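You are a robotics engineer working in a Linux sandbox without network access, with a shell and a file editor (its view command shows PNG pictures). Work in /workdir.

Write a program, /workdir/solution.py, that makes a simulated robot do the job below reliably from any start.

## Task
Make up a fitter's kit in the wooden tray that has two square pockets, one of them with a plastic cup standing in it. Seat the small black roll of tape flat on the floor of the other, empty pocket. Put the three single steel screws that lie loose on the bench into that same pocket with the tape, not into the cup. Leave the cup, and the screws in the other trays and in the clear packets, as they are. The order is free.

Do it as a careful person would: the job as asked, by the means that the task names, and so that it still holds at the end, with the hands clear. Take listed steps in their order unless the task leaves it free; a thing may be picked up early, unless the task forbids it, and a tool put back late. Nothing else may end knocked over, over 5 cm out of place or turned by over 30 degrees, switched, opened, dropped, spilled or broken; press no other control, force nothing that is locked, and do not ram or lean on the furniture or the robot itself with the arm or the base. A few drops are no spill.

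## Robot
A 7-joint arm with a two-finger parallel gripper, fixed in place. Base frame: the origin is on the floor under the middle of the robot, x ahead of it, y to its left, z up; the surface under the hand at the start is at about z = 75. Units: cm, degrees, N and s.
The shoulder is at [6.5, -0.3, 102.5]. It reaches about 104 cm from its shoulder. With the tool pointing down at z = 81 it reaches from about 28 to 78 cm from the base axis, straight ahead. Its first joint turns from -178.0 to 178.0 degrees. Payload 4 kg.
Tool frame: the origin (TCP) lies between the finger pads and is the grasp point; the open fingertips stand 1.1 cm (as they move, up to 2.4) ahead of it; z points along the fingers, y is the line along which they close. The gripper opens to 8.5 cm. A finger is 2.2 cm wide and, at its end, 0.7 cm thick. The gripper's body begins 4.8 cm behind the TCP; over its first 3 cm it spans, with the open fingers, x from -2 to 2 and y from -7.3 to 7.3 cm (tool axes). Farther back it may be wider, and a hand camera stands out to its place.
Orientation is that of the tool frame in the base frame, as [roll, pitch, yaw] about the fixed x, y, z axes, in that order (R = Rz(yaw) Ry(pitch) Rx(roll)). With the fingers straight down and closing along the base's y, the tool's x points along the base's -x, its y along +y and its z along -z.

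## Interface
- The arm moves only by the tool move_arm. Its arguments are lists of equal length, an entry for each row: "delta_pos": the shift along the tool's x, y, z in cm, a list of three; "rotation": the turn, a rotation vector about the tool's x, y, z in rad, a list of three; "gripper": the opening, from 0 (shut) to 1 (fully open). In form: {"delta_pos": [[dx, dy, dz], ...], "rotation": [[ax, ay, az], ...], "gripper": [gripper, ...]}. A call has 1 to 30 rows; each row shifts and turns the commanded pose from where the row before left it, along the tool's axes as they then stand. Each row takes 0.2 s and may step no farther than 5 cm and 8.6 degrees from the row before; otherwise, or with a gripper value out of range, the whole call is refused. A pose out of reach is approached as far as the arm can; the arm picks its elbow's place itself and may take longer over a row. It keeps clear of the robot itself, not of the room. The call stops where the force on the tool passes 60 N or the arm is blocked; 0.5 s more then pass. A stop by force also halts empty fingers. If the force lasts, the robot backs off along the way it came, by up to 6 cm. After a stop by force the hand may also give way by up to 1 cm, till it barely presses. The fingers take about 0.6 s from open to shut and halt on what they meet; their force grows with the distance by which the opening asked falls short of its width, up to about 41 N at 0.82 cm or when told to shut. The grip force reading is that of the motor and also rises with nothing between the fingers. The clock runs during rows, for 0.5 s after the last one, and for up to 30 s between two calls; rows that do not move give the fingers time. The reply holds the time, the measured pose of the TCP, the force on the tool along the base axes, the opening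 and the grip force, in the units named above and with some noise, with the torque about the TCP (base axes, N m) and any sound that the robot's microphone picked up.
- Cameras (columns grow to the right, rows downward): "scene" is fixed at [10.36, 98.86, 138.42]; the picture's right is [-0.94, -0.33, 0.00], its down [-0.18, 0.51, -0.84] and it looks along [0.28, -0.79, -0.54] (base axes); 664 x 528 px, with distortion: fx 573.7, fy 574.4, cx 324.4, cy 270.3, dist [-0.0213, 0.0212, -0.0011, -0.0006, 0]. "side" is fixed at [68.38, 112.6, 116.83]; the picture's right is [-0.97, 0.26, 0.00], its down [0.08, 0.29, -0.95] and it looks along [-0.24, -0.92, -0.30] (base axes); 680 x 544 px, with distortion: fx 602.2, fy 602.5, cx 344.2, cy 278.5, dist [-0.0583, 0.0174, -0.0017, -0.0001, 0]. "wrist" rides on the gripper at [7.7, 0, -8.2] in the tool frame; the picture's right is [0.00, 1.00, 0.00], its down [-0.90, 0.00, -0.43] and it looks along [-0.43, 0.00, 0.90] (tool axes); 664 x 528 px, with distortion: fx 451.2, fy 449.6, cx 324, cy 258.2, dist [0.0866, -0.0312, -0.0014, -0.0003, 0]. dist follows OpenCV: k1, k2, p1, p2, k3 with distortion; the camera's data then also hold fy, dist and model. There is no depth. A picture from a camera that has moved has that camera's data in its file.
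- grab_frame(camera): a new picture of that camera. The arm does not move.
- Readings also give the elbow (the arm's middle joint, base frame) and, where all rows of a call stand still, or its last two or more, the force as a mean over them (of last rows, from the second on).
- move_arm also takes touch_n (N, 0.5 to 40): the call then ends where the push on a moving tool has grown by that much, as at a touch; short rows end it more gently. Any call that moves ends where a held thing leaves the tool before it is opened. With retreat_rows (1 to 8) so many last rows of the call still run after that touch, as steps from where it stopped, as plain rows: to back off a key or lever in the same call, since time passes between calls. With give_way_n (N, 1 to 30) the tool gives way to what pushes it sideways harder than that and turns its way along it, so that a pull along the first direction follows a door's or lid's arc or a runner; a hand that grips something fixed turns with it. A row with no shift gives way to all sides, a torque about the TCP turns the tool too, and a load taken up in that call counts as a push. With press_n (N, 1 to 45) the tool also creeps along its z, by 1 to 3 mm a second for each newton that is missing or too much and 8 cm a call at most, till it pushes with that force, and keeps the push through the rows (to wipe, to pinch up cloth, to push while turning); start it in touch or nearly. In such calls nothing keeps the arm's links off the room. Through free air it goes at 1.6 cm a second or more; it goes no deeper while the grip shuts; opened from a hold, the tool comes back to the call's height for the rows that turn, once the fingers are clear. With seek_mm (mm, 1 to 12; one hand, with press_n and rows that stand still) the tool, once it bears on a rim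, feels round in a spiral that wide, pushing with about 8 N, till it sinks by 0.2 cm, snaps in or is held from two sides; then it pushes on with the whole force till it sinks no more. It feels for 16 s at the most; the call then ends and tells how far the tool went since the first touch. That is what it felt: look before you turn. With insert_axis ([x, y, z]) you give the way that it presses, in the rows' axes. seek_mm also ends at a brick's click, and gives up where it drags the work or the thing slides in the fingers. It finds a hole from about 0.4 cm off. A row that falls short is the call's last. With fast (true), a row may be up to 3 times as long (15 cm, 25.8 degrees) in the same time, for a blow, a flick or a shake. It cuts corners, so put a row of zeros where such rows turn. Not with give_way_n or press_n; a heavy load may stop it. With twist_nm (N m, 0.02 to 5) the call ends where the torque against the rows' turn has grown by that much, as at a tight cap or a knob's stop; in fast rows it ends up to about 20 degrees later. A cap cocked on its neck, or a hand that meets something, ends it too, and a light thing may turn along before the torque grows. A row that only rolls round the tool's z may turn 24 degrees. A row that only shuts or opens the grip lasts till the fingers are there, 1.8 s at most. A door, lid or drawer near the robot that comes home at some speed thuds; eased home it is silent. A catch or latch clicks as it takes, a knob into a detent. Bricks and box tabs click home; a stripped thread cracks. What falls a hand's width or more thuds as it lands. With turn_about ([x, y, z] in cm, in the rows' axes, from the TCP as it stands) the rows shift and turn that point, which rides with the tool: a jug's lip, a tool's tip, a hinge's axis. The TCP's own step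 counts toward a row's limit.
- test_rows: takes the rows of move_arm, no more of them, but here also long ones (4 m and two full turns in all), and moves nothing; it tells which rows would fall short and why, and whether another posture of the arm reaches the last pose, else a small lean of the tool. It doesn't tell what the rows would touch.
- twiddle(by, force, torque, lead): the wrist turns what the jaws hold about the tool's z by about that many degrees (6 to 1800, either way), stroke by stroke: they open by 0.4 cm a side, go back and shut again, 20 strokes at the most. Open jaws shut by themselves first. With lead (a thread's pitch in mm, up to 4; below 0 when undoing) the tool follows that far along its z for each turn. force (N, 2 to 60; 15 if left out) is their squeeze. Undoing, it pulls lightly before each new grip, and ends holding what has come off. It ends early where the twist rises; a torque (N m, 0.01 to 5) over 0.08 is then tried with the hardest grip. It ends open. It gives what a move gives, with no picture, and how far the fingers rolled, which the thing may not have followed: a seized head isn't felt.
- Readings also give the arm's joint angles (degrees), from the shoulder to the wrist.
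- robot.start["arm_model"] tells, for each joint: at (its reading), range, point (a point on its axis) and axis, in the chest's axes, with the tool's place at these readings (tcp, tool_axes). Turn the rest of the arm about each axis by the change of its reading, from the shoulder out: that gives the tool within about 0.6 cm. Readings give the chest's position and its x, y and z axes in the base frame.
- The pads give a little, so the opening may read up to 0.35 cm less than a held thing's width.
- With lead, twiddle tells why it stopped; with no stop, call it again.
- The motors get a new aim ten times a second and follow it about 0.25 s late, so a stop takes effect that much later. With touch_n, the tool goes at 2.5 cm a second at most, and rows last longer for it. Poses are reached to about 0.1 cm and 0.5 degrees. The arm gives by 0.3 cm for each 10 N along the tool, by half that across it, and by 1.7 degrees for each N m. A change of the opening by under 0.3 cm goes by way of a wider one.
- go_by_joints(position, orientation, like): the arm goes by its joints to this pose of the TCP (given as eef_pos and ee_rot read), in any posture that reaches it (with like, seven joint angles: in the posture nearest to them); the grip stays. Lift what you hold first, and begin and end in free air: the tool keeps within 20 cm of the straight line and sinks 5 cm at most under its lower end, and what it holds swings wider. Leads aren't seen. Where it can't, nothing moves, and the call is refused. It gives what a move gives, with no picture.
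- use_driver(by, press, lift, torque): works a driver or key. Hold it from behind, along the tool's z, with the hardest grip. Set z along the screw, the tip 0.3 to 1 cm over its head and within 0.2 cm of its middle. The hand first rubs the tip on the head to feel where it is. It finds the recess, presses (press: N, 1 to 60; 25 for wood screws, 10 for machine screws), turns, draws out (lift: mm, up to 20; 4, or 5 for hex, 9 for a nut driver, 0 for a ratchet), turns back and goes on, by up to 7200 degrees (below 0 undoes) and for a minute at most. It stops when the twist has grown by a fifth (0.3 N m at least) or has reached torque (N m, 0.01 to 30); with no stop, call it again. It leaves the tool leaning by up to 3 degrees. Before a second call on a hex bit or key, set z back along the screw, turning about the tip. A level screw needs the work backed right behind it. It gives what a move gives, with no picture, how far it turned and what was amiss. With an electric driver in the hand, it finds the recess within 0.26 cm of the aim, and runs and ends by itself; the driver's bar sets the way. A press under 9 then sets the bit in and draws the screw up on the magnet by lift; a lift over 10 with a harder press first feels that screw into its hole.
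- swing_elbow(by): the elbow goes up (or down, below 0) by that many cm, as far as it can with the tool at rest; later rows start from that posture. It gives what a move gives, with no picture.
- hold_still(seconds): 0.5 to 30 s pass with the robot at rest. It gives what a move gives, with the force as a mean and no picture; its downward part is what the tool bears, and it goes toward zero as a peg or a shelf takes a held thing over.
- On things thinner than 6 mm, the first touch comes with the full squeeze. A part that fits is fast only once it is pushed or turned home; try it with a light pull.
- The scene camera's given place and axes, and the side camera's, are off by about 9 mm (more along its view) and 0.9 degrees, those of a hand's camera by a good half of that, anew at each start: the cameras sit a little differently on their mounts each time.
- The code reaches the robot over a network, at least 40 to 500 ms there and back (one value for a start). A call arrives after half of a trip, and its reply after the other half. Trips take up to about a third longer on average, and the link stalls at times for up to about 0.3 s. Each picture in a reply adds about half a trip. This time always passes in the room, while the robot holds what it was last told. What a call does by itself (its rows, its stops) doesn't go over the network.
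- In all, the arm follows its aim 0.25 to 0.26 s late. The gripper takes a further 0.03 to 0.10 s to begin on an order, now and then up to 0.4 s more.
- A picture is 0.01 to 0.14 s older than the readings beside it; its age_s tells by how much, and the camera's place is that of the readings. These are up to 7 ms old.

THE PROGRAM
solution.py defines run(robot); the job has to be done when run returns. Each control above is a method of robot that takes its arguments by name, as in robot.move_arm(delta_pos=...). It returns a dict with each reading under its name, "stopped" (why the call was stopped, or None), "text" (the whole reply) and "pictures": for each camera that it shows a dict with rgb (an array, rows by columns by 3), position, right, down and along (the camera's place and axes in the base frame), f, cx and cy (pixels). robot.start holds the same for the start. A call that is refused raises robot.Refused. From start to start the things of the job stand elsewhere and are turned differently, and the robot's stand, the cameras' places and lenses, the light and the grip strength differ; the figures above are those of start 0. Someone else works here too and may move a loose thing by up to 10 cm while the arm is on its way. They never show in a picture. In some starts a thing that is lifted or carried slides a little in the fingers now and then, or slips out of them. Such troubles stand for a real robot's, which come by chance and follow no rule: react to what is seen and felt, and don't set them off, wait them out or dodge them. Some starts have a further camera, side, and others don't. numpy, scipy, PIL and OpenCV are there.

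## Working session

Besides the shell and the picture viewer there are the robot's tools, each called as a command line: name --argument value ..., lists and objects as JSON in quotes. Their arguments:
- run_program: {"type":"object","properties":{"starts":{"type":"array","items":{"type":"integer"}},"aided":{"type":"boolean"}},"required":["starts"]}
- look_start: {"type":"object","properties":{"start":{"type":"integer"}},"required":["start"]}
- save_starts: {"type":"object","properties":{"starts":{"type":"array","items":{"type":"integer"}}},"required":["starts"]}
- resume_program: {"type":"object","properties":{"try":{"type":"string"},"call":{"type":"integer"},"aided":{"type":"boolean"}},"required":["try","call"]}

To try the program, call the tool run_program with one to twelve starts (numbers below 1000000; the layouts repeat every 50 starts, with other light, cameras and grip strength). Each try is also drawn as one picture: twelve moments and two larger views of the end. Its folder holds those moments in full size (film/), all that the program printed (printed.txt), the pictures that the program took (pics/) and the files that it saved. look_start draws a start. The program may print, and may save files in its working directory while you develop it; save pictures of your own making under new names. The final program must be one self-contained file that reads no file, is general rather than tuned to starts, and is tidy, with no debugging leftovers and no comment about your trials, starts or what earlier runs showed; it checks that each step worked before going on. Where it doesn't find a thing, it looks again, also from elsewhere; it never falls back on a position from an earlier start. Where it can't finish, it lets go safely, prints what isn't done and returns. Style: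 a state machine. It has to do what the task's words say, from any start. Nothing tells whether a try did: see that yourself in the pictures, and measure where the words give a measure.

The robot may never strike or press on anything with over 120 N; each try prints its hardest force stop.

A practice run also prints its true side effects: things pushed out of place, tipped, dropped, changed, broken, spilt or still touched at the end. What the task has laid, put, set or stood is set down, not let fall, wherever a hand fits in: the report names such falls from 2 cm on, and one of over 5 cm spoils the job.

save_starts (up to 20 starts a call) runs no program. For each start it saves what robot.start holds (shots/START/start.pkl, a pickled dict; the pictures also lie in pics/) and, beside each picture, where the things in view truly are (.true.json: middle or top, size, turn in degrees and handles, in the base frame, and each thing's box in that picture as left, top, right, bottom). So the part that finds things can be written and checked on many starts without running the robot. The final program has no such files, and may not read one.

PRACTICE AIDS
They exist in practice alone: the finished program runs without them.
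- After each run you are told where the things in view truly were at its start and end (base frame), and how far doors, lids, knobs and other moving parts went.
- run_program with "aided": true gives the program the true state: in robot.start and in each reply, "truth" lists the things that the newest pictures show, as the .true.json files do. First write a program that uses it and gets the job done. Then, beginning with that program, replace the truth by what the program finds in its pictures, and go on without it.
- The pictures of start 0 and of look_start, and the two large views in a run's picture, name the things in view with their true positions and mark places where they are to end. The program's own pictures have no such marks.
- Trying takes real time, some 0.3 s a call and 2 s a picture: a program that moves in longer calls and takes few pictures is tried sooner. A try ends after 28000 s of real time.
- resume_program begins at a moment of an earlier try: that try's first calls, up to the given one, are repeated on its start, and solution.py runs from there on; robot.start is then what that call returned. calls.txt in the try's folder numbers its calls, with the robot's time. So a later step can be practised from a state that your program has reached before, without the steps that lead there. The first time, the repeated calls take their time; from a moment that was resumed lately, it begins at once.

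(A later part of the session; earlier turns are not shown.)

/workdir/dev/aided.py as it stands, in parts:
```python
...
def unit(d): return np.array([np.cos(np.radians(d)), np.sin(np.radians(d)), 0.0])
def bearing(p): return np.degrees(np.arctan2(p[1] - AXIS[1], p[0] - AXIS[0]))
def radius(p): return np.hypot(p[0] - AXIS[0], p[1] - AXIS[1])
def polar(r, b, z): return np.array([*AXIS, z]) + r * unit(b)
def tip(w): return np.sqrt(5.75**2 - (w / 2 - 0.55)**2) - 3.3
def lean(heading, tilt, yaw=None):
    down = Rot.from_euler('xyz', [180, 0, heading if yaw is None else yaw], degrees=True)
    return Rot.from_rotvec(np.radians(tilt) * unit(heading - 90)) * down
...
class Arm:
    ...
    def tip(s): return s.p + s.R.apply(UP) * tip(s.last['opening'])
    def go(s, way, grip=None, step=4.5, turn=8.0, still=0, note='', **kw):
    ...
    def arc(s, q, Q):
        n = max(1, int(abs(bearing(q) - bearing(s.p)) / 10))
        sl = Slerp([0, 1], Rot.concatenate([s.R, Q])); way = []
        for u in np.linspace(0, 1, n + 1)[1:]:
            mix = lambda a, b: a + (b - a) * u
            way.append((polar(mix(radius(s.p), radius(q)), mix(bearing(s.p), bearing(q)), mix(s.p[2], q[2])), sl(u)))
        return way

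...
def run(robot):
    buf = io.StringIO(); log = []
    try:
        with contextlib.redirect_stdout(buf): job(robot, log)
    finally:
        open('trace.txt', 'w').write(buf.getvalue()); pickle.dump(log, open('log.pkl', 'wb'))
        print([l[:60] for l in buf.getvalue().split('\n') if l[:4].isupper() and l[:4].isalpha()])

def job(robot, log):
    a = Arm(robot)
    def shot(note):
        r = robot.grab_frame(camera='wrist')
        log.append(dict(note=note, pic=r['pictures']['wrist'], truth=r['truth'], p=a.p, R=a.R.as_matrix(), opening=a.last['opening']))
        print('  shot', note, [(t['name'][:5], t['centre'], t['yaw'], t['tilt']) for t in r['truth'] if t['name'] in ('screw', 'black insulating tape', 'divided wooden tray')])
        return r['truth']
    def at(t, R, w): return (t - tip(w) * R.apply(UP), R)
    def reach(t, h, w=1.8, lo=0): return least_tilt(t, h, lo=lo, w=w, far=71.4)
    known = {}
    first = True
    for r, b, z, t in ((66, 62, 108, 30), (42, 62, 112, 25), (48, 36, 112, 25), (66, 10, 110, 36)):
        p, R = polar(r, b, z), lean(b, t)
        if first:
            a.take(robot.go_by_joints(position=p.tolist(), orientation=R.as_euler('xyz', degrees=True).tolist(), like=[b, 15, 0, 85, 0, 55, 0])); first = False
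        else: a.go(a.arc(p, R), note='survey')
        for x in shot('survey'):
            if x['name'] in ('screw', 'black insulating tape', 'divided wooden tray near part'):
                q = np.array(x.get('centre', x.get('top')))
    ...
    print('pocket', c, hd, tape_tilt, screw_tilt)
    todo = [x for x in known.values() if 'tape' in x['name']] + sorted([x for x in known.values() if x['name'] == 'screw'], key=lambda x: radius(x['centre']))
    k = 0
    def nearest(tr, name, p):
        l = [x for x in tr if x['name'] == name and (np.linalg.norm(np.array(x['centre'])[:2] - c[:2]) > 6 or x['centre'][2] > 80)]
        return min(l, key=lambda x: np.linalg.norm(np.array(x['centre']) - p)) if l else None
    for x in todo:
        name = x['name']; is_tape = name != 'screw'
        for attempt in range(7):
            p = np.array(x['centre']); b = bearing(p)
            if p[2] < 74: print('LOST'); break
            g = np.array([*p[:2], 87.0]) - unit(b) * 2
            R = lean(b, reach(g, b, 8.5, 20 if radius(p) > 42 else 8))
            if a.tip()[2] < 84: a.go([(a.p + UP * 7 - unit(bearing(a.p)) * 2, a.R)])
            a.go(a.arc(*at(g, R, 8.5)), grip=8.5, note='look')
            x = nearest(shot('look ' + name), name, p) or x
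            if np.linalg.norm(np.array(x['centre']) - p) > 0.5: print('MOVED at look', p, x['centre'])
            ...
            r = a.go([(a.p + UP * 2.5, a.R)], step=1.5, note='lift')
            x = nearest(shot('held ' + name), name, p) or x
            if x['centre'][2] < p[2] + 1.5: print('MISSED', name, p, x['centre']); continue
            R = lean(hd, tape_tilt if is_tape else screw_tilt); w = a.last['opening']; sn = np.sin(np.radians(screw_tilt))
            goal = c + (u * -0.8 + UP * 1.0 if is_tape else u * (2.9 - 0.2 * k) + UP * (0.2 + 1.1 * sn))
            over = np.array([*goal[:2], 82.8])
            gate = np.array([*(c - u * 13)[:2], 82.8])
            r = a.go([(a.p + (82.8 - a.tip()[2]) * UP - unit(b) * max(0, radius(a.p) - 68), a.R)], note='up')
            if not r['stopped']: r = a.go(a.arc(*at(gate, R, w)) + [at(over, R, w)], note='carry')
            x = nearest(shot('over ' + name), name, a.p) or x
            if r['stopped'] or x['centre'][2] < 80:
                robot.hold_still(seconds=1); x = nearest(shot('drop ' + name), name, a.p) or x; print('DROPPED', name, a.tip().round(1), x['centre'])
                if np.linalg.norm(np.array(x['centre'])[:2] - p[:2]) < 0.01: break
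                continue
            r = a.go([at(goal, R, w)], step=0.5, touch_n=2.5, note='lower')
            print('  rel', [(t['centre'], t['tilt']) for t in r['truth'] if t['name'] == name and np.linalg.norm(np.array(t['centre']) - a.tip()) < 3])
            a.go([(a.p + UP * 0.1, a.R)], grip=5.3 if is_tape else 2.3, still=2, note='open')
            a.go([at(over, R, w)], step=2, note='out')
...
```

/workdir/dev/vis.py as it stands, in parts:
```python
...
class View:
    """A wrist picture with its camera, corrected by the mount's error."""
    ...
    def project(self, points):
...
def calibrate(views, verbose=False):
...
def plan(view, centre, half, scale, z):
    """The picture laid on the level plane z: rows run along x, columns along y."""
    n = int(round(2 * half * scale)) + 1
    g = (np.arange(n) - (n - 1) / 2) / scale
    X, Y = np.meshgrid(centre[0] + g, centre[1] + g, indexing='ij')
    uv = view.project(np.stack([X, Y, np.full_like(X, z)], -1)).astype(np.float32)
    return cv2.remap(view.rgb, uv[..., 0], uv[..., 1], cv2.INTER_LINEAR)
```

View /workdir/tmp/a.png

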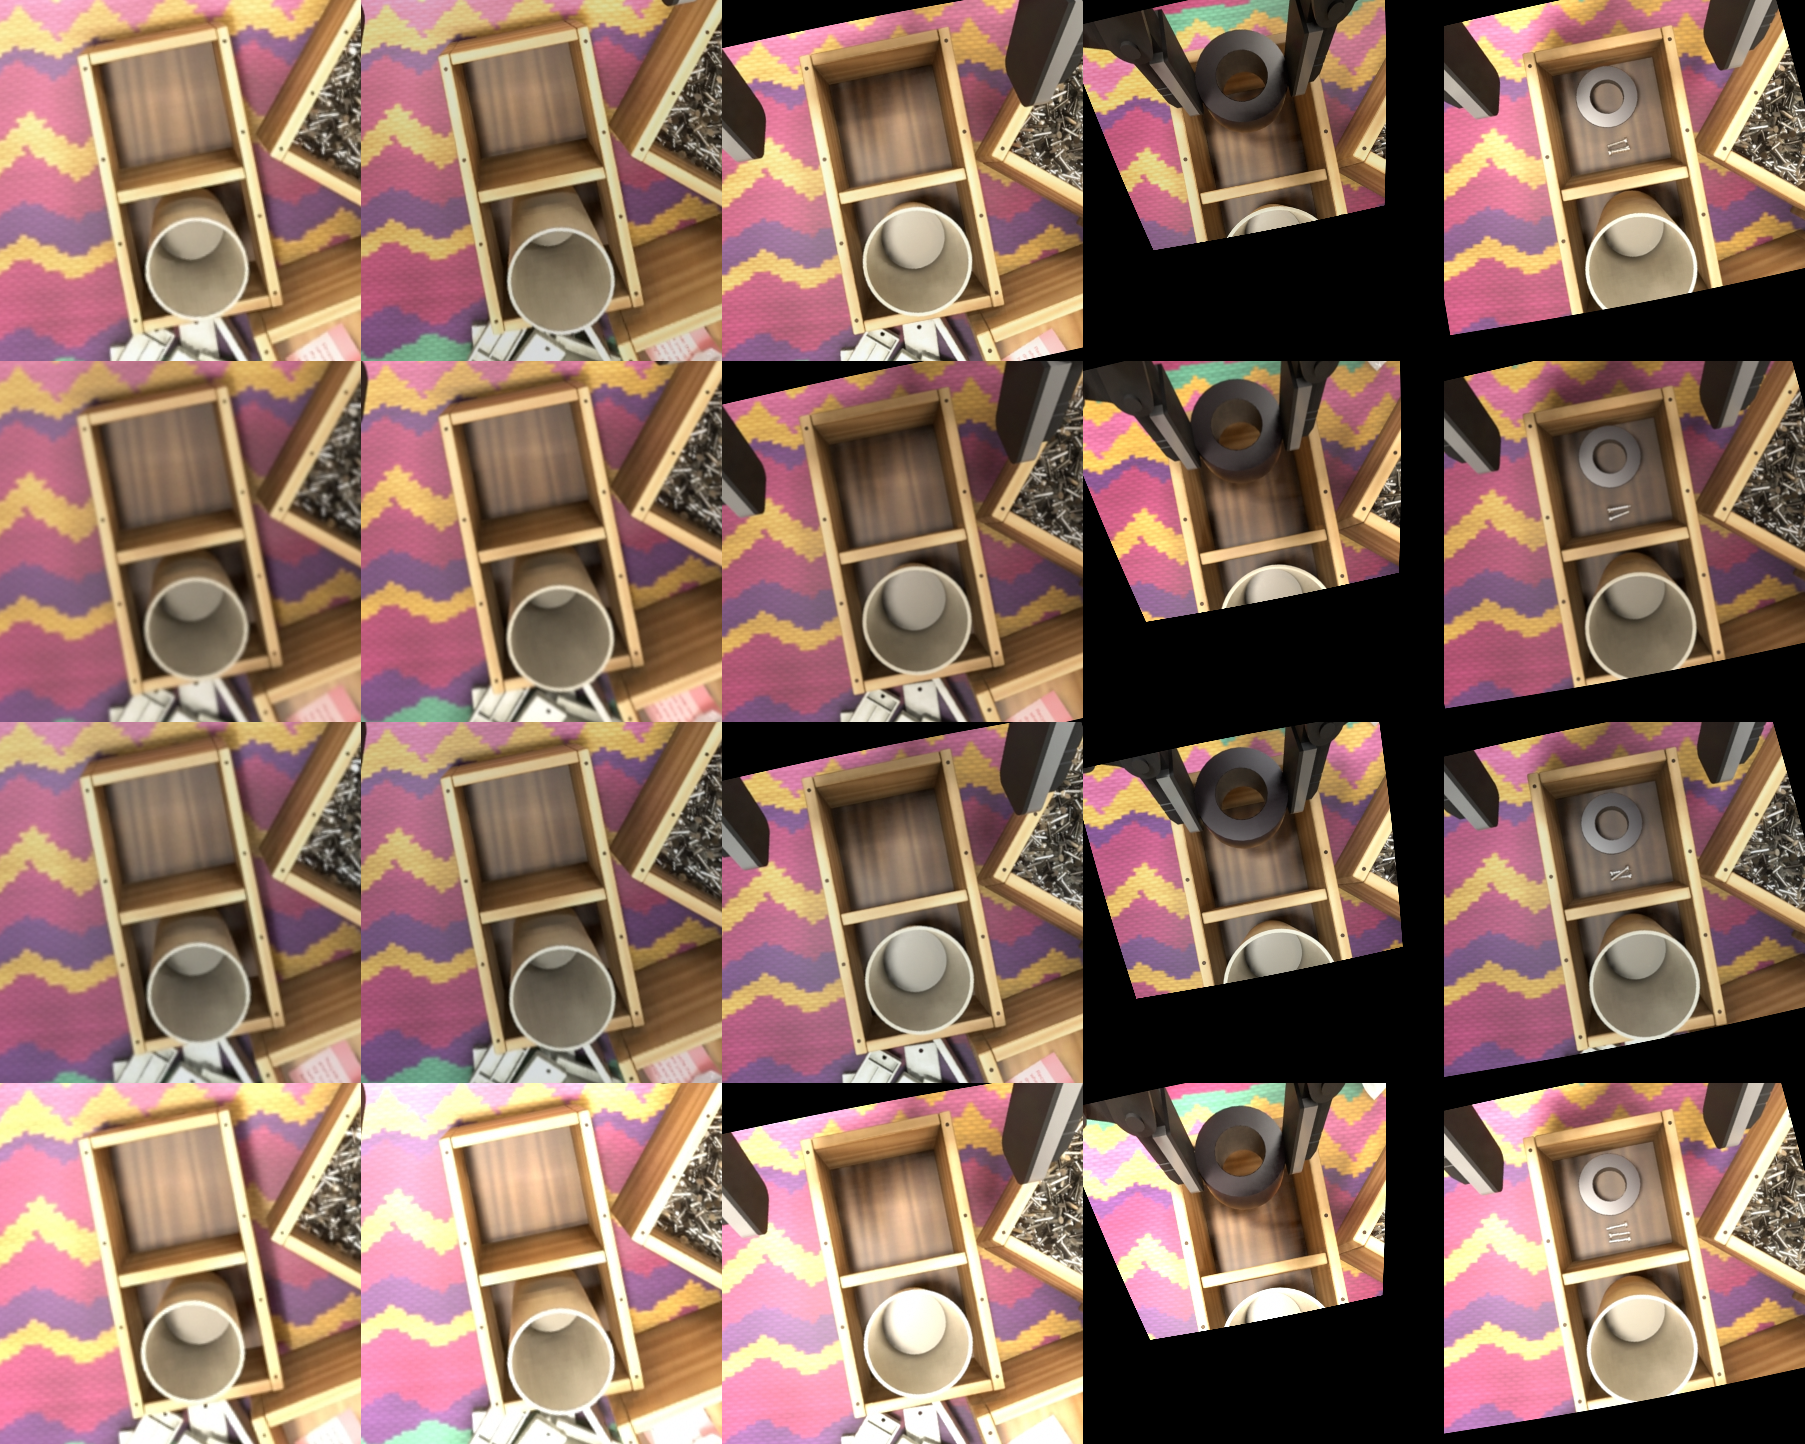

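```bash
cd /workdir && cat > dev/t_tray1.py <<'E'
import sys,pickle,time; sys.path.insert(0,'dev')
from vis import *
from scipy.signal import find_peaks
from scipy.ndimage import map_coordinates
M=pickle.load(open('tmp/mounts.pkl','rb'))
np.set_printoptions(precision=2,suppress=True,linewidth=160)
for s in (0,2,4,5,11):
    L=pickle.load(open(f'runs/011_start{s}/log.pkl','rb'))
    t=[t for t in L[4]['truth'] if t['name']=='divided wooden tray'][0]
    c=np.array([*t['centre'][:2],80.7]); a=np.radians(t['yaw']); u=np.array([np.cos(a),np.sin(a),0]); v=np.array([-u[1],u[0],0])
    for i in (3,6):
        V=View(L[i]['pic'],M[s]); g=np.log(V.rgb[...,1].astype(float)+10)
        def prof(ax,other,rng,lim):
            x=np.arange(-lim,lim,0.02); o=np.linspace(*rng,40)
            P=c+x[:,None,None]*ax+o[None,:,None]*other; uv=V.project(P)
            p=map_coordinates(g,[uv[...,1],uv[...,0]],order=1).mean(1); d=np.gradient(cv2.GaussianBlur(p[:,None],(0,0),2)[:,0])
            pk,_=find_peaks(np.abs(d),height=0.012)
            return ' '.join(f"{x[k]:.2f}{'+' if d[k]>0 else '-'}" for k in pk)
        print(s,i,'across',prof(v,u,(-8,-1),6),'| along',prof(u,v,(3.3,4.0),10.5))
E
python3 dev/t_tray1.py
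```

```text
0 3 across -5.16+ -4.40- -3.86- -3.32+ 3.80- 4.30+ 5.10- 5.48+ | along -10.42- -9.96+ -9.74+ -9.54+ -8.74- -1.84- -1.54- -0.90+ -0.50+ -0.10+ 0.72- 1.28- 4.06+ 4.32+ 4.74+ 6.20- 7.82+ 8.62+ 9.44- 9.66+
0 6 across -5.18+ -4.44- -4.18- -3.98- -3.80- -3.62- -3.04+ 3.42- 3.54+ 3.80+ 3.98+ 4.26+ 5.02- | along -10.08- -9.44+ -8.70- -8.02- -7.04+ -0.34- -0.06+ 0.74- 4.18+ 4.32+ 4.42+ 4.58+ 6.86- 7.56- 8.02+ 8.46+ 8.62+ 8.86- 9.42- 9.70+ 10.12+
2 3 across -5.16+ -4.38- -4.12+ -3.90+ -3.70+ 3.40- 3.82+ 4.28+ 5.08- | along -10.12+ -9.78+ -9.52+ -8.74- -2.12- -0.70+ -0.12+ 0.70- 5.06+ 5.38+ 6.82- 7.04- 7.24- 8.20+ 8.60+ 9.42- 9.64+
2 6 across -5.14+ -4.38- -4.14- -3.96- -3.82- -3.62- -3.02+ 3.44- 3.56+ 3.84+ 4.04+ 4.32+ 5.08- | along -10.42- -10.12- -9.44+ -8.70- -8.04- -7.78- -7.24- -6.88+ -0.26- -0.02+ 0.76- 4.08+ 4.26+ 4.44+ 4.54+ 6.64- 6.94- 7.14- 7.64- 8.04+ 8.46+ 8.64+ 8.84- 9.40- 9.78+ 10.14+ 10.42+
4 3 across -5.22+ -4.38- -3.88- -3.46+ 3.82- 4.24+ 5.12- 5.50+ | along -10.40- -10.00+ -9.60+ -8.76- -1.54- -0.94+ -0.54+ -0.14+ 0.74- 1.10- 2.88- 4.14+ 4.34+ 4.70+ 6.26- 8.54+ 9.44-
4 6 across -5.18+ -4.42- -4.16- -3.78- -3.60- -3.10+ 3.48- 3.84+ 4.28+ 5.06- | along -10.18- -9.52+ -8.74- -8.10- -7.82- -7.32- -7.04+ -6.74+ -0.10+ 0.72- 4.10+ 4.20+ 6.94- 7.98+ 8.56+ 9.40- 9.64+ 10.08+ 10.40+
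5 3 across -5.02+ -4.24- -3.58- -3.08+ 4.06- 4.38+ 5.22- 5.76+ | along -10.42+ -10.24+ -9.52+ -8.74- -1.94- -1.16+ -0.62+ -0.12+ 0.74- 2.24- 2.50- 3.64+ 3.84+ 4.12+ 4.36+ 5.78- 6.98- 7.64+ 8.56+ 9.42-
5 6 across -5.02+ -4.26- -4.04- -3.84- -3.68- -3.50- -3.04+ -2.88+ 3.52- 3.90+ 4.10+ 4.38+ 5.14- | along -10.44+ -10.26- -9.96- -9.42+ -8.68- -7.96- -7.68- -7.14- -6.96+ -6.68+ -0.24- -0.08+ 0.72- 3.68+ 3.94+ 4.12+ 4.26+ 6.76- 7.00- 7.60- 8.04+ 8.58+ 9.36- 9.70+ 10.06+ 10.36+
11 3 across -5.12+ -4.32- -4.02- -3.56- -3.26- -2.92+ 4.34+ 5.18- 5.88+ | along -10.22- -9.76+ -9.44+ -8.66- -1.70- -1.28- -0.74+ -0.40+ -0.02+ 0.84- 3.18- 3.34- 4.50+ 5.02+ 6.42- 7.12+ 7.90+ 8.66+ 9.52-
11 6 across -5.14+ -4.36- -4.14- -3.94- -3.76- -3.58- -3.16+ -3.04+ 3.48- 3.62+ 3.86+ 4.04+ 4.30+ 5.08- | along -10.26- -9.96- -9.38+ -8.60- -7.92- -7.64- -7.10- -6.92+ -6.66+ -0.20- 0.02+ 0.86- 4.08+ 4.36+ 4.56+ 7.06- 7.72- 8.12+ 8.68+ 9.48- 10.18+
```

```bash
cd /workdir && python3 - <<'E'
s=open('dev/aided.py').read()
s=s.replace("""        for attempt in range(7):""","""        drops = 2
        for attempt in range(10):""")
s=s.replace("""            if not r['stopped']: r = a.go(a.arc(*at(gate, R, w)) + [at(over, R, w)], note='carry')
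""","""            lane = radius(gate)
            if not r['stopped']: r = a.go([at(polar(lane, bearing(a.tip()), 82.8), lean(bearing(a.tip()), tape_tilt if is_tape else screw_tilt), w)], note='out')
            if drops and not r['stopped']:
                drops -= 1
                b0 = bearing(a.tip()); b1 = bearing(gate) + rng.uniform(0, 1) * (min(b0, 52) - bearing(gate)) * (0.6 + 0.4 * drops) + (0 if drops == 0 else 5)
                b1 = min(b1, b0 - 4)
                tl = tape_tilt if is_tape else screw_tilt
                way = a.arc(*at(polar(lane, b1 + 3, 82.8), lean(b1 + 3, tl), w)); a.go(way, step=3.5)
                r = a.go([at(polar(lane, b1 - 4, 82.8), lean(b1 - 4, tl), w)], step=2.5, grip=w + 0.7, note='letgo')
                robot.hold_still(seconds=1)
                q = polar(lane, b1, 75.4)
                a.go([(np.array([*q[:2], 100.0]) - unit(b1) * 2, lean(b1, 25))], grip=8.5)
                x = nearest(shot('high ' + name), name, q) or x
                print('FELL', name[:3], (np.array(x['centre']) - q).round(1), x['tilt'])
                continue
            if not r['stopped']: r = a.go(a.arc(*at(gate, R, w)) + [at(over, R, w)], note='carry')
""")
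s=s.replace("    known = {}\n","    known = {}; rng = np.random.default_rng(int(abs(robot.start['contact_force'][0]*100+robot.start['pictures']['wrist']['rgb'].sum())))\n")
s=s.replace("l[:60] for","l[:45] for")
open('dev/aided_drop.py','w').write(s); open('solution.py','w').write(s)
E
```

```text
(no output)
```

run_program --starts '[11,5,13,16]' --aided true

```text
start 11: the program ran to its end; ended at 425 s after 302 calls; force stops 0; side effects: screw was dropped, not set down; screw was let fall 7 cm into its place; picture: runs/012_start11/film.png
truly, at the start (base frame, cm): black insulating tape middle [29.2, 27.3, 75.9], turned 103.0 degrees; screw middle [45.0, 54.4, 75.2], turned -47.0 degrees; screw middle [45.9, 67.3, 75.2], turned -145.0 degrees; screw middle [26.1, 33.2, 75.2], turned 63.0 degrees; spare phone middle [31.4, 18.2, 75.5], turned -82.0 degrees
truly, at the end (base frame, cm): black insulating tape middle [80.1, 7.4, 76.6], turned 155.0 degrees; screw middle [83.7, 8.1, 75.9], turned -80.0 degrees; screw middle [67.9, 14.5, 75.4], turned 74.0 degrees; screw middle [84.2, 8.4, 75.9], turned -68.0 degrees; clear wrapper middle [64.6, 16.9, 75.7], its own corners [[61.8, 17.0, 75.2], [64.9, 13.5, 77.0], [68.3, 16.2, 75.5], [63.9, 20.4, 75.5]], 90% lying open; oil bottle cap middle [62.4, 10.5, 76.6], turned 112.0 degrees; pink string middle [61.5, 14.9, 75.4]; small oil bottle middle [60.2, 9.6, 76.5], turned 112.0 degrees; blanking plate middle [57.6, 21.1, 77.4], turned 152.0 degrees; socket insert middle [57.1, 22.2, 76.0], turned 7.0 degrees; screw tray middle [79.8, 22.7, 77.9], turned -29.0 degrees; piano switch middle [71.5, 29.3, 76.4], turned -94.0 degrees; blanking plate middle [54.2, 23.9, 76.4], turned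 -97.0 degrees; fennel sachet middle [50.5, 16.1, 75.4], its own corners [[46.4, 19.6, 75.4], [46.4, 12.6, 75.4], [54.5, 12.6, 75.4], [54.5, 19.6, 75.4]], 100% lying open; blanking plate middle [51.8, 23.5, 78.2], turned -97.0 degrees; blanking plate middle [50.6, 20.0, 76.5], turned -180.0 degrees
truly, parts that move: piano switch rocker turns from 0 (shut) to 10 (open) degrees: 0 at the start, 0 to 0 on the way, 0 at the end; piano switch rocker turns from 0 (shut) to 10 (open) degrees: 0 at the start, 0 to 0 on the way, 0 at the end; earbud case lid turns from 0 (shut) to 100 (open) degrees: -0 at the start, -0 to -0 on the way, -0 at the end; piano switch rocker turns from 0 (shut) to 10 (open) degrees: -0 at the start, -0 to -0 on the way, -0 at the end; piano switch rocker turns from 0 (shut) to 10 (open) degrees: -0 at the start, -0 to -0 on the way, -0 at the end; piano switch rocker turns from 0 (shut) to 10 (open) degrees: 0 at the start, 0 to 0 on the way, 0 at the end; piano switch rocker turns from 0 (shut) to 10 (open) degrees: -0 at the start, -0 to -0 on the way, -0 at the end; piano switch rocker turns from 0 (shut) to 10 (open) degrees: -0 at the start, -0 to -0 on the way, -0 at the end
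['FELL bla [-1.5  2.3  0.7] 0', 'FELL bla [-1.1  2.8  0.7] 0', 'FELL scr [-2.2  1.7  0. ] 11', 'FELL scr [-1.7  1.7  0. ] 5', 'MISSED screw [64.7 19.4 75.4] [64.2, 19.5, 75', 'FELL scr [-2.3  2.7  0. ] 5', 'FELL scr [-0.9  3.5  0. ] 5', 'MISSED screw [67.2 14.1 75.4] [67.1, 14.4, 75', 'MISSED screw [67.1 14.4 75.4] [67.1, 14.6, 75', 'DRAG 78.23873720862319', 'DRAG 77.89492923162585', 'DRAG 76.83137380003042', 'DRAG 76.21404070117264', 'DRAG 74.84276852174831', 'FELL scr [-0.4  2.1  0. ] 60', 'FELL scr [0.3 2.5 0. ] 175', 'MISSED screw [68.  14.9 75.4] [68.0, 14.8, 75', 'MISSED screw [68.  14.8 75.4] [67.9, 14.7, 75', 'MISSED screw [67.9 14.7 75.4] [67.9, 14.5, 75']

start 5: the program ran to its end; ended at 316 s after 241 calls; force stops 0; side effects: none; picture: runs/012_start5/film.png
truly, at the start (base frame, cm): black insulating tape middle [30.1, 56.3, 75.9], turned -156.0 degrees; screw middle [49.9, 61.5, 75.2], turned 126.0 degrees; screw middle [33.5, 70.2, 75.2], turned 48.0 degrees; screw middle [38.9, 43.2, 75.2], turned 157.0 degrees; spare phone middle [36.4, 23.2, 75.5], turned -82.0 degrees; blanking plate middle [50.4, 27.4, 76.8], turned 180.0 degrees
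truly, at the end (base frame, cm): black insulating tape middle [84.8, 12.1, 76.6], turned 154.0 degrees; divided wooden tray near part top [86.2, 12.6, 75.7], turned 11.0 degrees; screw middle [89.1, 13.5, 76.3], turned 99.0 degrees; screw middle [88.8, 13.4, 75.9], turned -76.0 degrees; screw middle [89.6, 12.9, 75.9], turned 99.0 degrees; divided wooden tray middle [90.5, 13.4, 77.9], turned 11.0 degrees; plastic cup middle [95.1, 14.4, 79.5], turned -90.0 degrees; screw tray middle [84.8, 27.7, 77.9], turned -29.0 degrees; oil bottle cap middle [67.4, 15.5, 76.6], turned 111.0 degrees; pink string middle [67.2, 19.1, 75.4]; clear wrapper middle [70.5, 25.0, 75.6], its own corners [[67.1, 24.7, 76.2], [71.0, 21.7, 76.1], [74.3, 24.9, 75.8], [69.7, 28.6, 75.3]], 95% lying open; blanking plate middle [103.3, 17.4, 76.5], turned 32.0 degrees; small oil bottle middle [65.3, 14.6, 76.5], turned 111.0 degrees; blanking plate middle [105.5, 10.8, 76.1], turned 149.0 degrees; blanking plate middle [105.4, 15.3, 75.5], turned 8.0 degrees; piano switch middle [76.5, 34.3, 76.4], turned -94.0 degrees
truly, parts that move: earbud case lid turns from 0 (shut) to 100 (open) degrees: -0 at the start, -0 to -0 on the way, -0 at the end; piano switch rocker turns from 0 (shut) to 10 (open) degrees: -0 at the start, -0 to -0 on the way, -0 at the end; piano switch rocker turns from 0 (shut) to 10 (open) degrees: 0 at the start, 0 to 0 on the way, 0 at the end; piano switch rocker turns from 0 (shut) to 10 (open) degrees: 0 at the start, 0 to 0 on the way, 0 at the end; piano switch rocker turns from 0 (shut) to 10 (open) degrees: -0 at the start, -0 to -0 on the way, -0 at the end; piano switch rocker turns from 0 (shut) to 10 (open) degrees: 0 at the start, 0 to 0 on the way, 0 at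 the end; piano switch rocker turns from 0 (shut) to 10 (open) degrees: 0 at the start, 0 to 0 on the way, 0 at the end; piano switch rocker turns from 0 (shut) to 10 (open) degrees: -0 at the start, -0 to -0 on the way, -0 at the end
['FELL bla [-3.4  1.5  0.7] 4', 'FELL bla [-1.4  3.2  0.7] 0', 'FELL scr [-2.2  1.8 -0.2] 5', 'FELL scr [-20.1  31.8  -0.2] 5', 'DRAG 75.39423054849755', 'FELL scr [-2.   3.3  0. ] 60', 'FELL scr [-1.8  3.7  0. ] 60', 'DRAG 75.56096876033287', 'FELL scr [-1.7  0.5 -0.2] 90', 'FELL scr [-1.4  2.4  0. ] 176', 'MISSED screw [69.4 24.7 75.4] [69.4, 24.7, 75']

start 13: the program ran to its end; ended at 334 s after 211 calls; force stops 0; side effects: none; picture: runs/012_start13/film.png
truly, at the start (base frame, cm): black insulating tape middle [34.3, 49.2, 75.9], turned 71.0 degrees; screw middle [26.3, 36.5, 75.2], turned -171.0 degrees; screw middle [30.4, 37.2, 75.2], turned 131.0 degrees; screw middle [27.7, 46.9, 75.2], turned 30.0 degrees; earbud case lid middle [39.9, 8.2, 77.4], turned to -0.0 degrees (shut 0.0, open 100.0); earbud case middle [39.9, 8.3, 76.0], turned -42.0 degrees; black phone middle [49.9, 5.1, 75.9], turned -71.0 degrees; green bottle cap middle [49.1, 16.2, 76.2], turned -90.0 degrees; fennel sachet middle [50.5, 16.1, 75.4], its own corners [[46.4, 19.6, 75.4], [46.4, 12.6, 75.4], [54.5, 12.6, 75.4], [54.5, 19.6, 75.4]], 100% lying open; blanking plate middle [50.6, 20.0, 76.5], turned -180.0 degrees; blanking plate middle [51.8, 23.5, 78.2], turned -97.0 degrees; blanking plate middle [45.4, 22.4, 76.8], turned 180.0 degrees; small oil bottle middle [60.3, 9.6, 76.5], turned 111.0 degrees; blanking plate middle [50.3, 22.7, 76.6], turned 37.0 degrees; blanking plate middle [57.6, 21.1, 77.4],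 turned 152.0 degrees; oil bottle cap middle [62.4, 10.5, 76.6], turned 111.0 degrees
truly, at the end (base frame, cm): black insulating tape middle [80.0, 7.2, 76.6], turned 10.0 degrees; divided wooden tray near part top [81.5, 7.8, 75.7], turned 11.0 degrees; screw middle [84.5, 8.3, 75.9], turned 104.0 degrees; screw middle [85.1, 8.3, 75.9], turned 87.0 degrees; screw middle [83.8, 8.3, 75.9], turned -78.0 degrees; divided wooden tray middle [85.8, 8.6, 77.9], turned 11.0 degrees; plastic cup middle [90.4, 9.5, 79.5], turned -90.0 degrees; screw tray middle [79.8, 22.7, 77.9], turned -29.0 degrees; oil bottle cap middle [62.4, 10.5, 76.6], turned 111.0 degrees; clear wrapper middle [66.7, 19.2, 75.7], its own corners [[65.1, 19.3, 77.2], [67.2, 16.1, 76.0], [70.2, 19.1, 75.2], [66.5, 19.9, 75.2]], 77% lying open; pink string middle [62.0, 14.2, 75.4]; small oil bottle middle [60.3, 9.6, 76.5], turned 111.0 degrees; blanking plate middle [100.5, 5.8, 76.1], turned 149.0 degrees; piano switch middle [71.5, 29.3, 76.4], turned -94.0 degrees; blanking plate middle [102.8, 5.1, 75.5], turned 4.0 degrees; nut tray middle [85.1, 31.4, 77.9], turned -29.0 degrees
truly, parts that move: earbud case lid turns from 0 (shut) to 100 (open) degrees: -0 at the start, -0 to -0 on the way, -0 at the end; piano switch rocker turns from 0 (shut) to 10 (open) degrees: 0 at the start, 0 to 0 on the way, 0 at the end; piano switch rocker turns from 0 (shut) to 10 (open) degrees: 0 at the start, 0 to 0 on the way, 0 at the end; piano switch rocker turns from 0 (shut) to 10 (open) degrees: -0 at the start, -0 to -0 on the way, -0 at the end; piano switch rocker turns from 0 (shut) to 10 (open) degrees: -0 at the start, -0 to -0 on the way, -0 at the end; piano switch rocker turns from 0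 (shut) to 10 (open) degrees: -0 at the start, -0 to -0 on the way, -0 at the end; piano switch rocker turns from 0 (shut) to 10 (open) degrees: -0 at the start, -0 to -0 on the way, -0 at the end; piano switch rocker turns from 0 (shut) to 10 (open) degrees: 0 at the start, 0 to 0 on the way, 0 at the end
['FELL bla [-0.8  3.3  0.9] 4', 'FELL bla [-0.9  2.7  0.9] 5', 'FELL scr [-1.7  2.3  0. ] 120', 'FELL scr [-1.5  2.5  0. ] 90', 'FELL scr [0.6 1.6 0. ] 120', 'FELL scr [-0.9  2.4  0. ] 120', 'FELL scr [-2.   3.1  0. ] 5', 'FELL scr [-1.3  3.9  0. ] 5']

start 16: the program ran to its end; ended at 348 s after 279 calls; force stops 0; side effects: wrapper was pushed out of place; picture: runs/012_start16/film.png
truly, at the start (base frame, cm): black insulating tape middle [25.2, 27.3, 75.9], turned -27.0 degrees; divided wooden tray near part top [81.5, 7.7, 75.7], turned 11.0 degrees; screw middle [45.1, 37.0, 75.2], turned -162.0 degrees; screw middle [39.4, 38.7, 75.2], turned 21.0 degrees; screw middle [36.8, 45.7, 75.2], turned -153.0 degrees; jute sacking middle [52.4, -14.4, 76.0], its own corners [[32.2, 8.5, 75.3], [41.9, -44.6, 75.2], [74.9, -38.6, 75.4], [64.6, 12.3, 75.4]], 70% lying open; earbud case lid middle [39.9, 8.2, 77.4], turned to -0.0 degrees (shut 0.0, open 100.0); black phone middle [49.9, 5.1, 75.9], turned -71.0 degrees; earbud case middle [39.9, 8.3, 76.0], turned -42.0 degrees; small oil bottle middle [60.3, 9.6, 76.5], turned 111.0 degrees; green bottle cap middle [49.1, 16.2, 76.2], turned -90.0 degrees; oil bottle cap middle [62.4, 10.5, 76.6], turned 111.0 degrees; fennel sachet middle [50.5, 16.1, 75.4], its own corners [[46.4, 19.6, 75.4], [46.4, 12.6, 75.4], [54.5, 12.6, 75.4], [54.5, 19.6, 75.4]], 100% lying open; blanking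 plate middle [50.6, 20.0, 76.5], turned -180.0 degrees
truly, at the end (base frame, cm): black insulating tape middle [80.3, 7.2, 76.6], turned 13.0 degrees; divided wooden tray near part top [81.4, 7.4, 75.7], turned 12.0 degrees; screw middle [83.8, 7.7, 75.9], turned 106.0 degrees; screw middle [84.9, 8.0, 75.9], turned -69.0 degrees; screw middle [84.6, 7.9, 76.1], turned 116.0 degrees; divided wooden tray middle [85.7, 8.3, 77.9], turned 12.0 degrees; clear wrapper middle [83.9, 5.7, 76.4], its own corners [[84.5, 3.6, 76.3], [81.6, 3.4, 77.1], [83.3, 7.6, 78.1], [84.0, 7.8, 75.7]], 53% lying open; plastic cup middle [90.3, 9.3, 79.5], turned -89.0 degrees; screw tray middle [79.8, 22.7, 77.9], turned -29.0 degrees; oil bottle cap middle [62.3, 10.5, 76.6], turned 112.0 degrees; blanking plate middle [98.3, 12.4, 76.5], turned 32.0 degrees; pink string middle [62.1, 14.2, 75.4]; small oil bottle middle [60.2, 9.7, 76.5], turned 112.0 degrees; blanking plate middle [100.5, 5.8, 76.1], turned 149.0 degrees; blanking plate middle [100.4, 10.3, 75.5], turned 8.0 degrees; piano switch rocker middle [72.5, 29.2, 76.6], turned to -0.0 degrees (shut 0.0, open 10.0)
truly, parts that move: earbud case lid turns from 0 (shut) to 100 (open) degrees: -0 at the start, -0 to -0 on the way, -0 at the end; piano switch rocker turns from 0 (shut) to 10 (open) degrees: 0 at the start, 0 to 0 on the way, -0 at the end; piano switch rocker turns from 0 (shut) to 10 (open) degrees: 0 at the start, 0 to 0 on the way, 0 at the end; piano switch rocker turns from 0 (shut) to 10 (open) degrees: -0 at the start, -0 to -0 on the way, -0 at the end; piano switch rocker turns from 0 (shut) to 10 (open) degrees: -0 at the start, -0 to -0 on the way, -0 at the end; piano switch rocker turns from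 0 (shut) to 10 (open) degrees: -0 at the start, -0 to -0 on the way, -0 at the end; piano switch rocker turns from 0 (shut) to 10 (open) degrees: 0 at the start, 0 to 0 on the way, 0 at the end
['FELL bla [-2.7  1.7  0.5] 0', 'DROPPED black insulating tape [43.7 50.5 82.7', 'MISSED black insulating tape [43.2 50.  75.9]', 'FELL bla [-1.8  2.2  0.7] 0', 'DROPPED black insulating tape [68.3  7.3 82.9', 'FELL scr [-2.4  1.9  0. ] 5', 'FELL scr [-1.3  3.2  0. ] 5', 'FELL scr [-1.5  2.7  0. ] 175', 'FELL scr [-0.2  1.9  0. ] 177', 'MISSED screw [65.  23.2 75.4] [65.0, 23.1, 75', 'MISSED screw [65.  23.1 75.4] [64.9, 23.0, 75', 'MISSED screw [64.9 23.  75.5] [64.8, 23.0, 75', 'FELL scr [-0.9  2.3  0. ] 5', 'FELL scr [-0.   3.1  0. ] 120']
```

```bash
cd /workdir && python3 - <<'E'
import re
def brief(run,a,b):
    L=open(f'runs/{run}/trace.txt').read().split('\n')
    for i,l in enumerate(L):
        if a<=i<b:
            if l.startswith('  shot'): print(i,l[:18],re.findall(r"'(screw|black)', (\[[^\]]*\], [-0-9.]+, \d+)",l))
            else: print(i,re.sub(r" j \[[^\]]*\]","",l)[:175])
L=open('runs/012_start11/trace.txt').read().split('\n')
idx=[i for i,l in enumerate(L) if l.startswith('MISSED')]
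print(idx,len(L))
brief('012_start11',idx[1]-9,idx[1]+1)
brief('012_start11',idx[-1]-9,idx[-1]+1)
E
cat runs/012_start11/calls.txt | tail -3
```

```text
[103, 165, 176, 293, 304, 315] 317
156 look t 227.1 tip [65.32 13.57 86.97] err [ 0.08 -0.08 -0.04] rot 0.3 F [-0.4, -0.3, 0.9] open 8.54 0.0 []
157   shot look screw  [('black', '[80.1, 7.6, 76.6], 155.0, 0'), ('screw', '[67.2, 14.1, 75.4], -69.0, 5'), ('screw', '[45.9, 67.3, 75.2], -145.0, 5'), ('screw', '[84.2, 8.4, 75.9], -70.0, 5')]
158 hover t 228.8 tip [67.15 14.14 78.76] err [-0.04  0.04  0.06] rot 0.4 F [0.5, -0.1, 0.1] open 2.94 0.0 []
159   shot hover screw [('black', '[80.1, 7.6, 76.6], 155.0, 0'), ('screw', '[67.2, 14.1, 75.4], -69.0, 5'), ('screw', '[45.9, 67.3, 75.2], -145.0, 5'), ('screw', '[84.2, 8.4, 75.9], -70.0, 5')]
160 near t 230.2 tip [67.1  14.14 76.15] err [-0.1   0.03  0.15] rot 0.4 F [-0.8, -0.3, 0.0] open 2.94 0.2 []
161 down t 232.0 tip [67.18 14.14 75.49] err [-0.02  0.03  0.89] rot 0.3 F [-0.5, -1.2, 1.0] open 2.94 0.2 ["stopped in row 5: the force on the tool changed by as much as was aske
162 shut t 233.6 tip [67.18 14.11 75.46] err [ 0.   -0.03  0.03] rot 0.1 F [-0.1, -1.0, 2.3] open 1.63 0.8 []
163 lift t 234.8 tip [67.18 14.11 77.87] err [ 0.    0.   -0.09] rot 0.1 F [0.1, 0.1, 0.3] open 1.63 0.1 []
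164   shot held screw  [('black', '[80.1, 7.6, 76.6], 155.0, 0'), ('screw', '[67.1, 14.4, 75.4], -69.0, 5'), ('screw', '[45.9, 67.3, 75.2], -145.0, 5'), ('screw', '[84.2, 8.4, 75.9], -70.0, 5')]
165 MISSED screw [67.2 14.1 75.4] [67.1, 14.4, 75.4]
306 look t 416.1 tip [65.97 14.27 87.03] err [0.02 0.03 0.04] rot 0.3 F [0.2, -0.3, 1.0] open 8.49 0.0 []
307   shot look screw  [('black', '[80.1, 7.4, 76.6], 155.0, 0'), ('screw', '[83.7, 8.1, 75.9], -80.0, 90'), ('screw', '[67.9, 14.7, 75.4], 73.0, 175'), ('screw', '[84.2, 8.4, 75.9], -68.0, 5')]
308 hover t 418.2 tip [67.9  14.6  78.63] err [ 0.   -0.1  -0.07] rot 0.4 F [0.1, 0.0, -1.4] open 2.93 0.1 []
309   shot hover screw [('black', '[80.1, 7.4, 76.6], 155.0, 0'), ('screw', '[83.7, 8.1, 75.9], -80.0, 90'), ('screw', '[67.9, 14.7, 75.4], 73.0, 175'), ('screw', '[84.2, 8.4, 75.9], -68.0, 5')]
310 near t 419.7 tip [67.9  14.66 76.  ] err [ 0.   -0.04  0.  ] rot 0.1 F [1.5, -0.6, -0.6] open 2.93 0.0 []
311 down t 421.9 tip [67.99 14.79 75.25] err [0.08 0.09 0.65] rot 0.1 F [1.1, 0.5, 1.0] open 2.93 0.1 ["stopped in row 7: the force on the tool changed by as much as was asked; th
312 shut t 423.5 tip [68.   14.66 75.4 ] err [ 0.03 -0.14  0.21] rot 0.4 F [0.1, -0.2, 3.2] open 1.64 0.0 []
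313 lift t 424.7 tip [67.9  14.7  77.76] err [-0.1   0.04 -0.14] rot 0.1 F [0.5, -0.5, -0.4] open 1.6 0.0 []
314   shot held screw  [('black', '[80.1, 7.4, 76.6], 155.0, 0'), ('screw', '[83.7, 8.1, 75.9], -80.0, 90'), ('screw', '[67.9, 14.5, 75.4], 74.0, 175'), ('screw', '[84.2, 8.4, 75.9], -68.0, 5')]
315 MISSED screw [67.9 14.7 75.4] [67.9, 14.5, 75.4]
300 423.5 s move_arm
301 424.7 s move_arm
302 424.9 s grab_frame
```

```bash
cd /workdir && cat > dev/t_mat.py <<'E'
import sys,pickle,time; sys.path.insert(0,'dev')
from vis import *
M=pickle.load(open('tmp/mounts.pkl','rb'))
rows=[]
for s in (11,5,13,16):
    L=pickle.load(open(f'runs/012_start{s}/log.pkl','rb'))
    M[('012',s)]=m=calibrate([View(l['pic'],np.zeros(6)) for l in L[:7]])[0]
    print(s,m.round(3),M.get(s))
    ims=[]
    for i,l in enumerate(L):
        if l['note']=='high screw':
            c=[t for t in L[i+1]['truth'] if t['name']=='screw' and t['centre'][0]<78]
            t=min(c,key=lambda t:np.linalg.norm(np.array(t['centre'])-L[i+1]['p']))
            ims.append(np.vstack([plan(View(k['pic'],m),t['centre'],3,25,t['centre'][2])[:,:,::-1] for k in L[i:i+3]]))
    rows.append(np.hstack(ims[:6]))
cv2.imwrite('tmp/a.png',np.vstack([np.hstack(rows[:2]),np.hstack(rows[2:])]))
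pickle.dump(M,open('tmp/mounts.pkl','wb'))
E
python3 dev/t_mat.py
```

```text
11 [ 0.066 -0.358  0.573  0.002  0.006  0.004] [ 0.06179268 -0.36252422  0.58180319  0.00216026  0.00553499  0.00410732]
5 [ 0.061 -0.912  1.521  0.003 -0.002 -0.009] [ 0.23158321 -0.58239326  0.76447408  0.00543299 -0.0008774  -0.00296828]
13 [ 0.019  0.189  0.471 -0.001  0.005 -0.001] None
16 [-0.217 -0.03  -0.345  0.006  0.007  0.001] None
```

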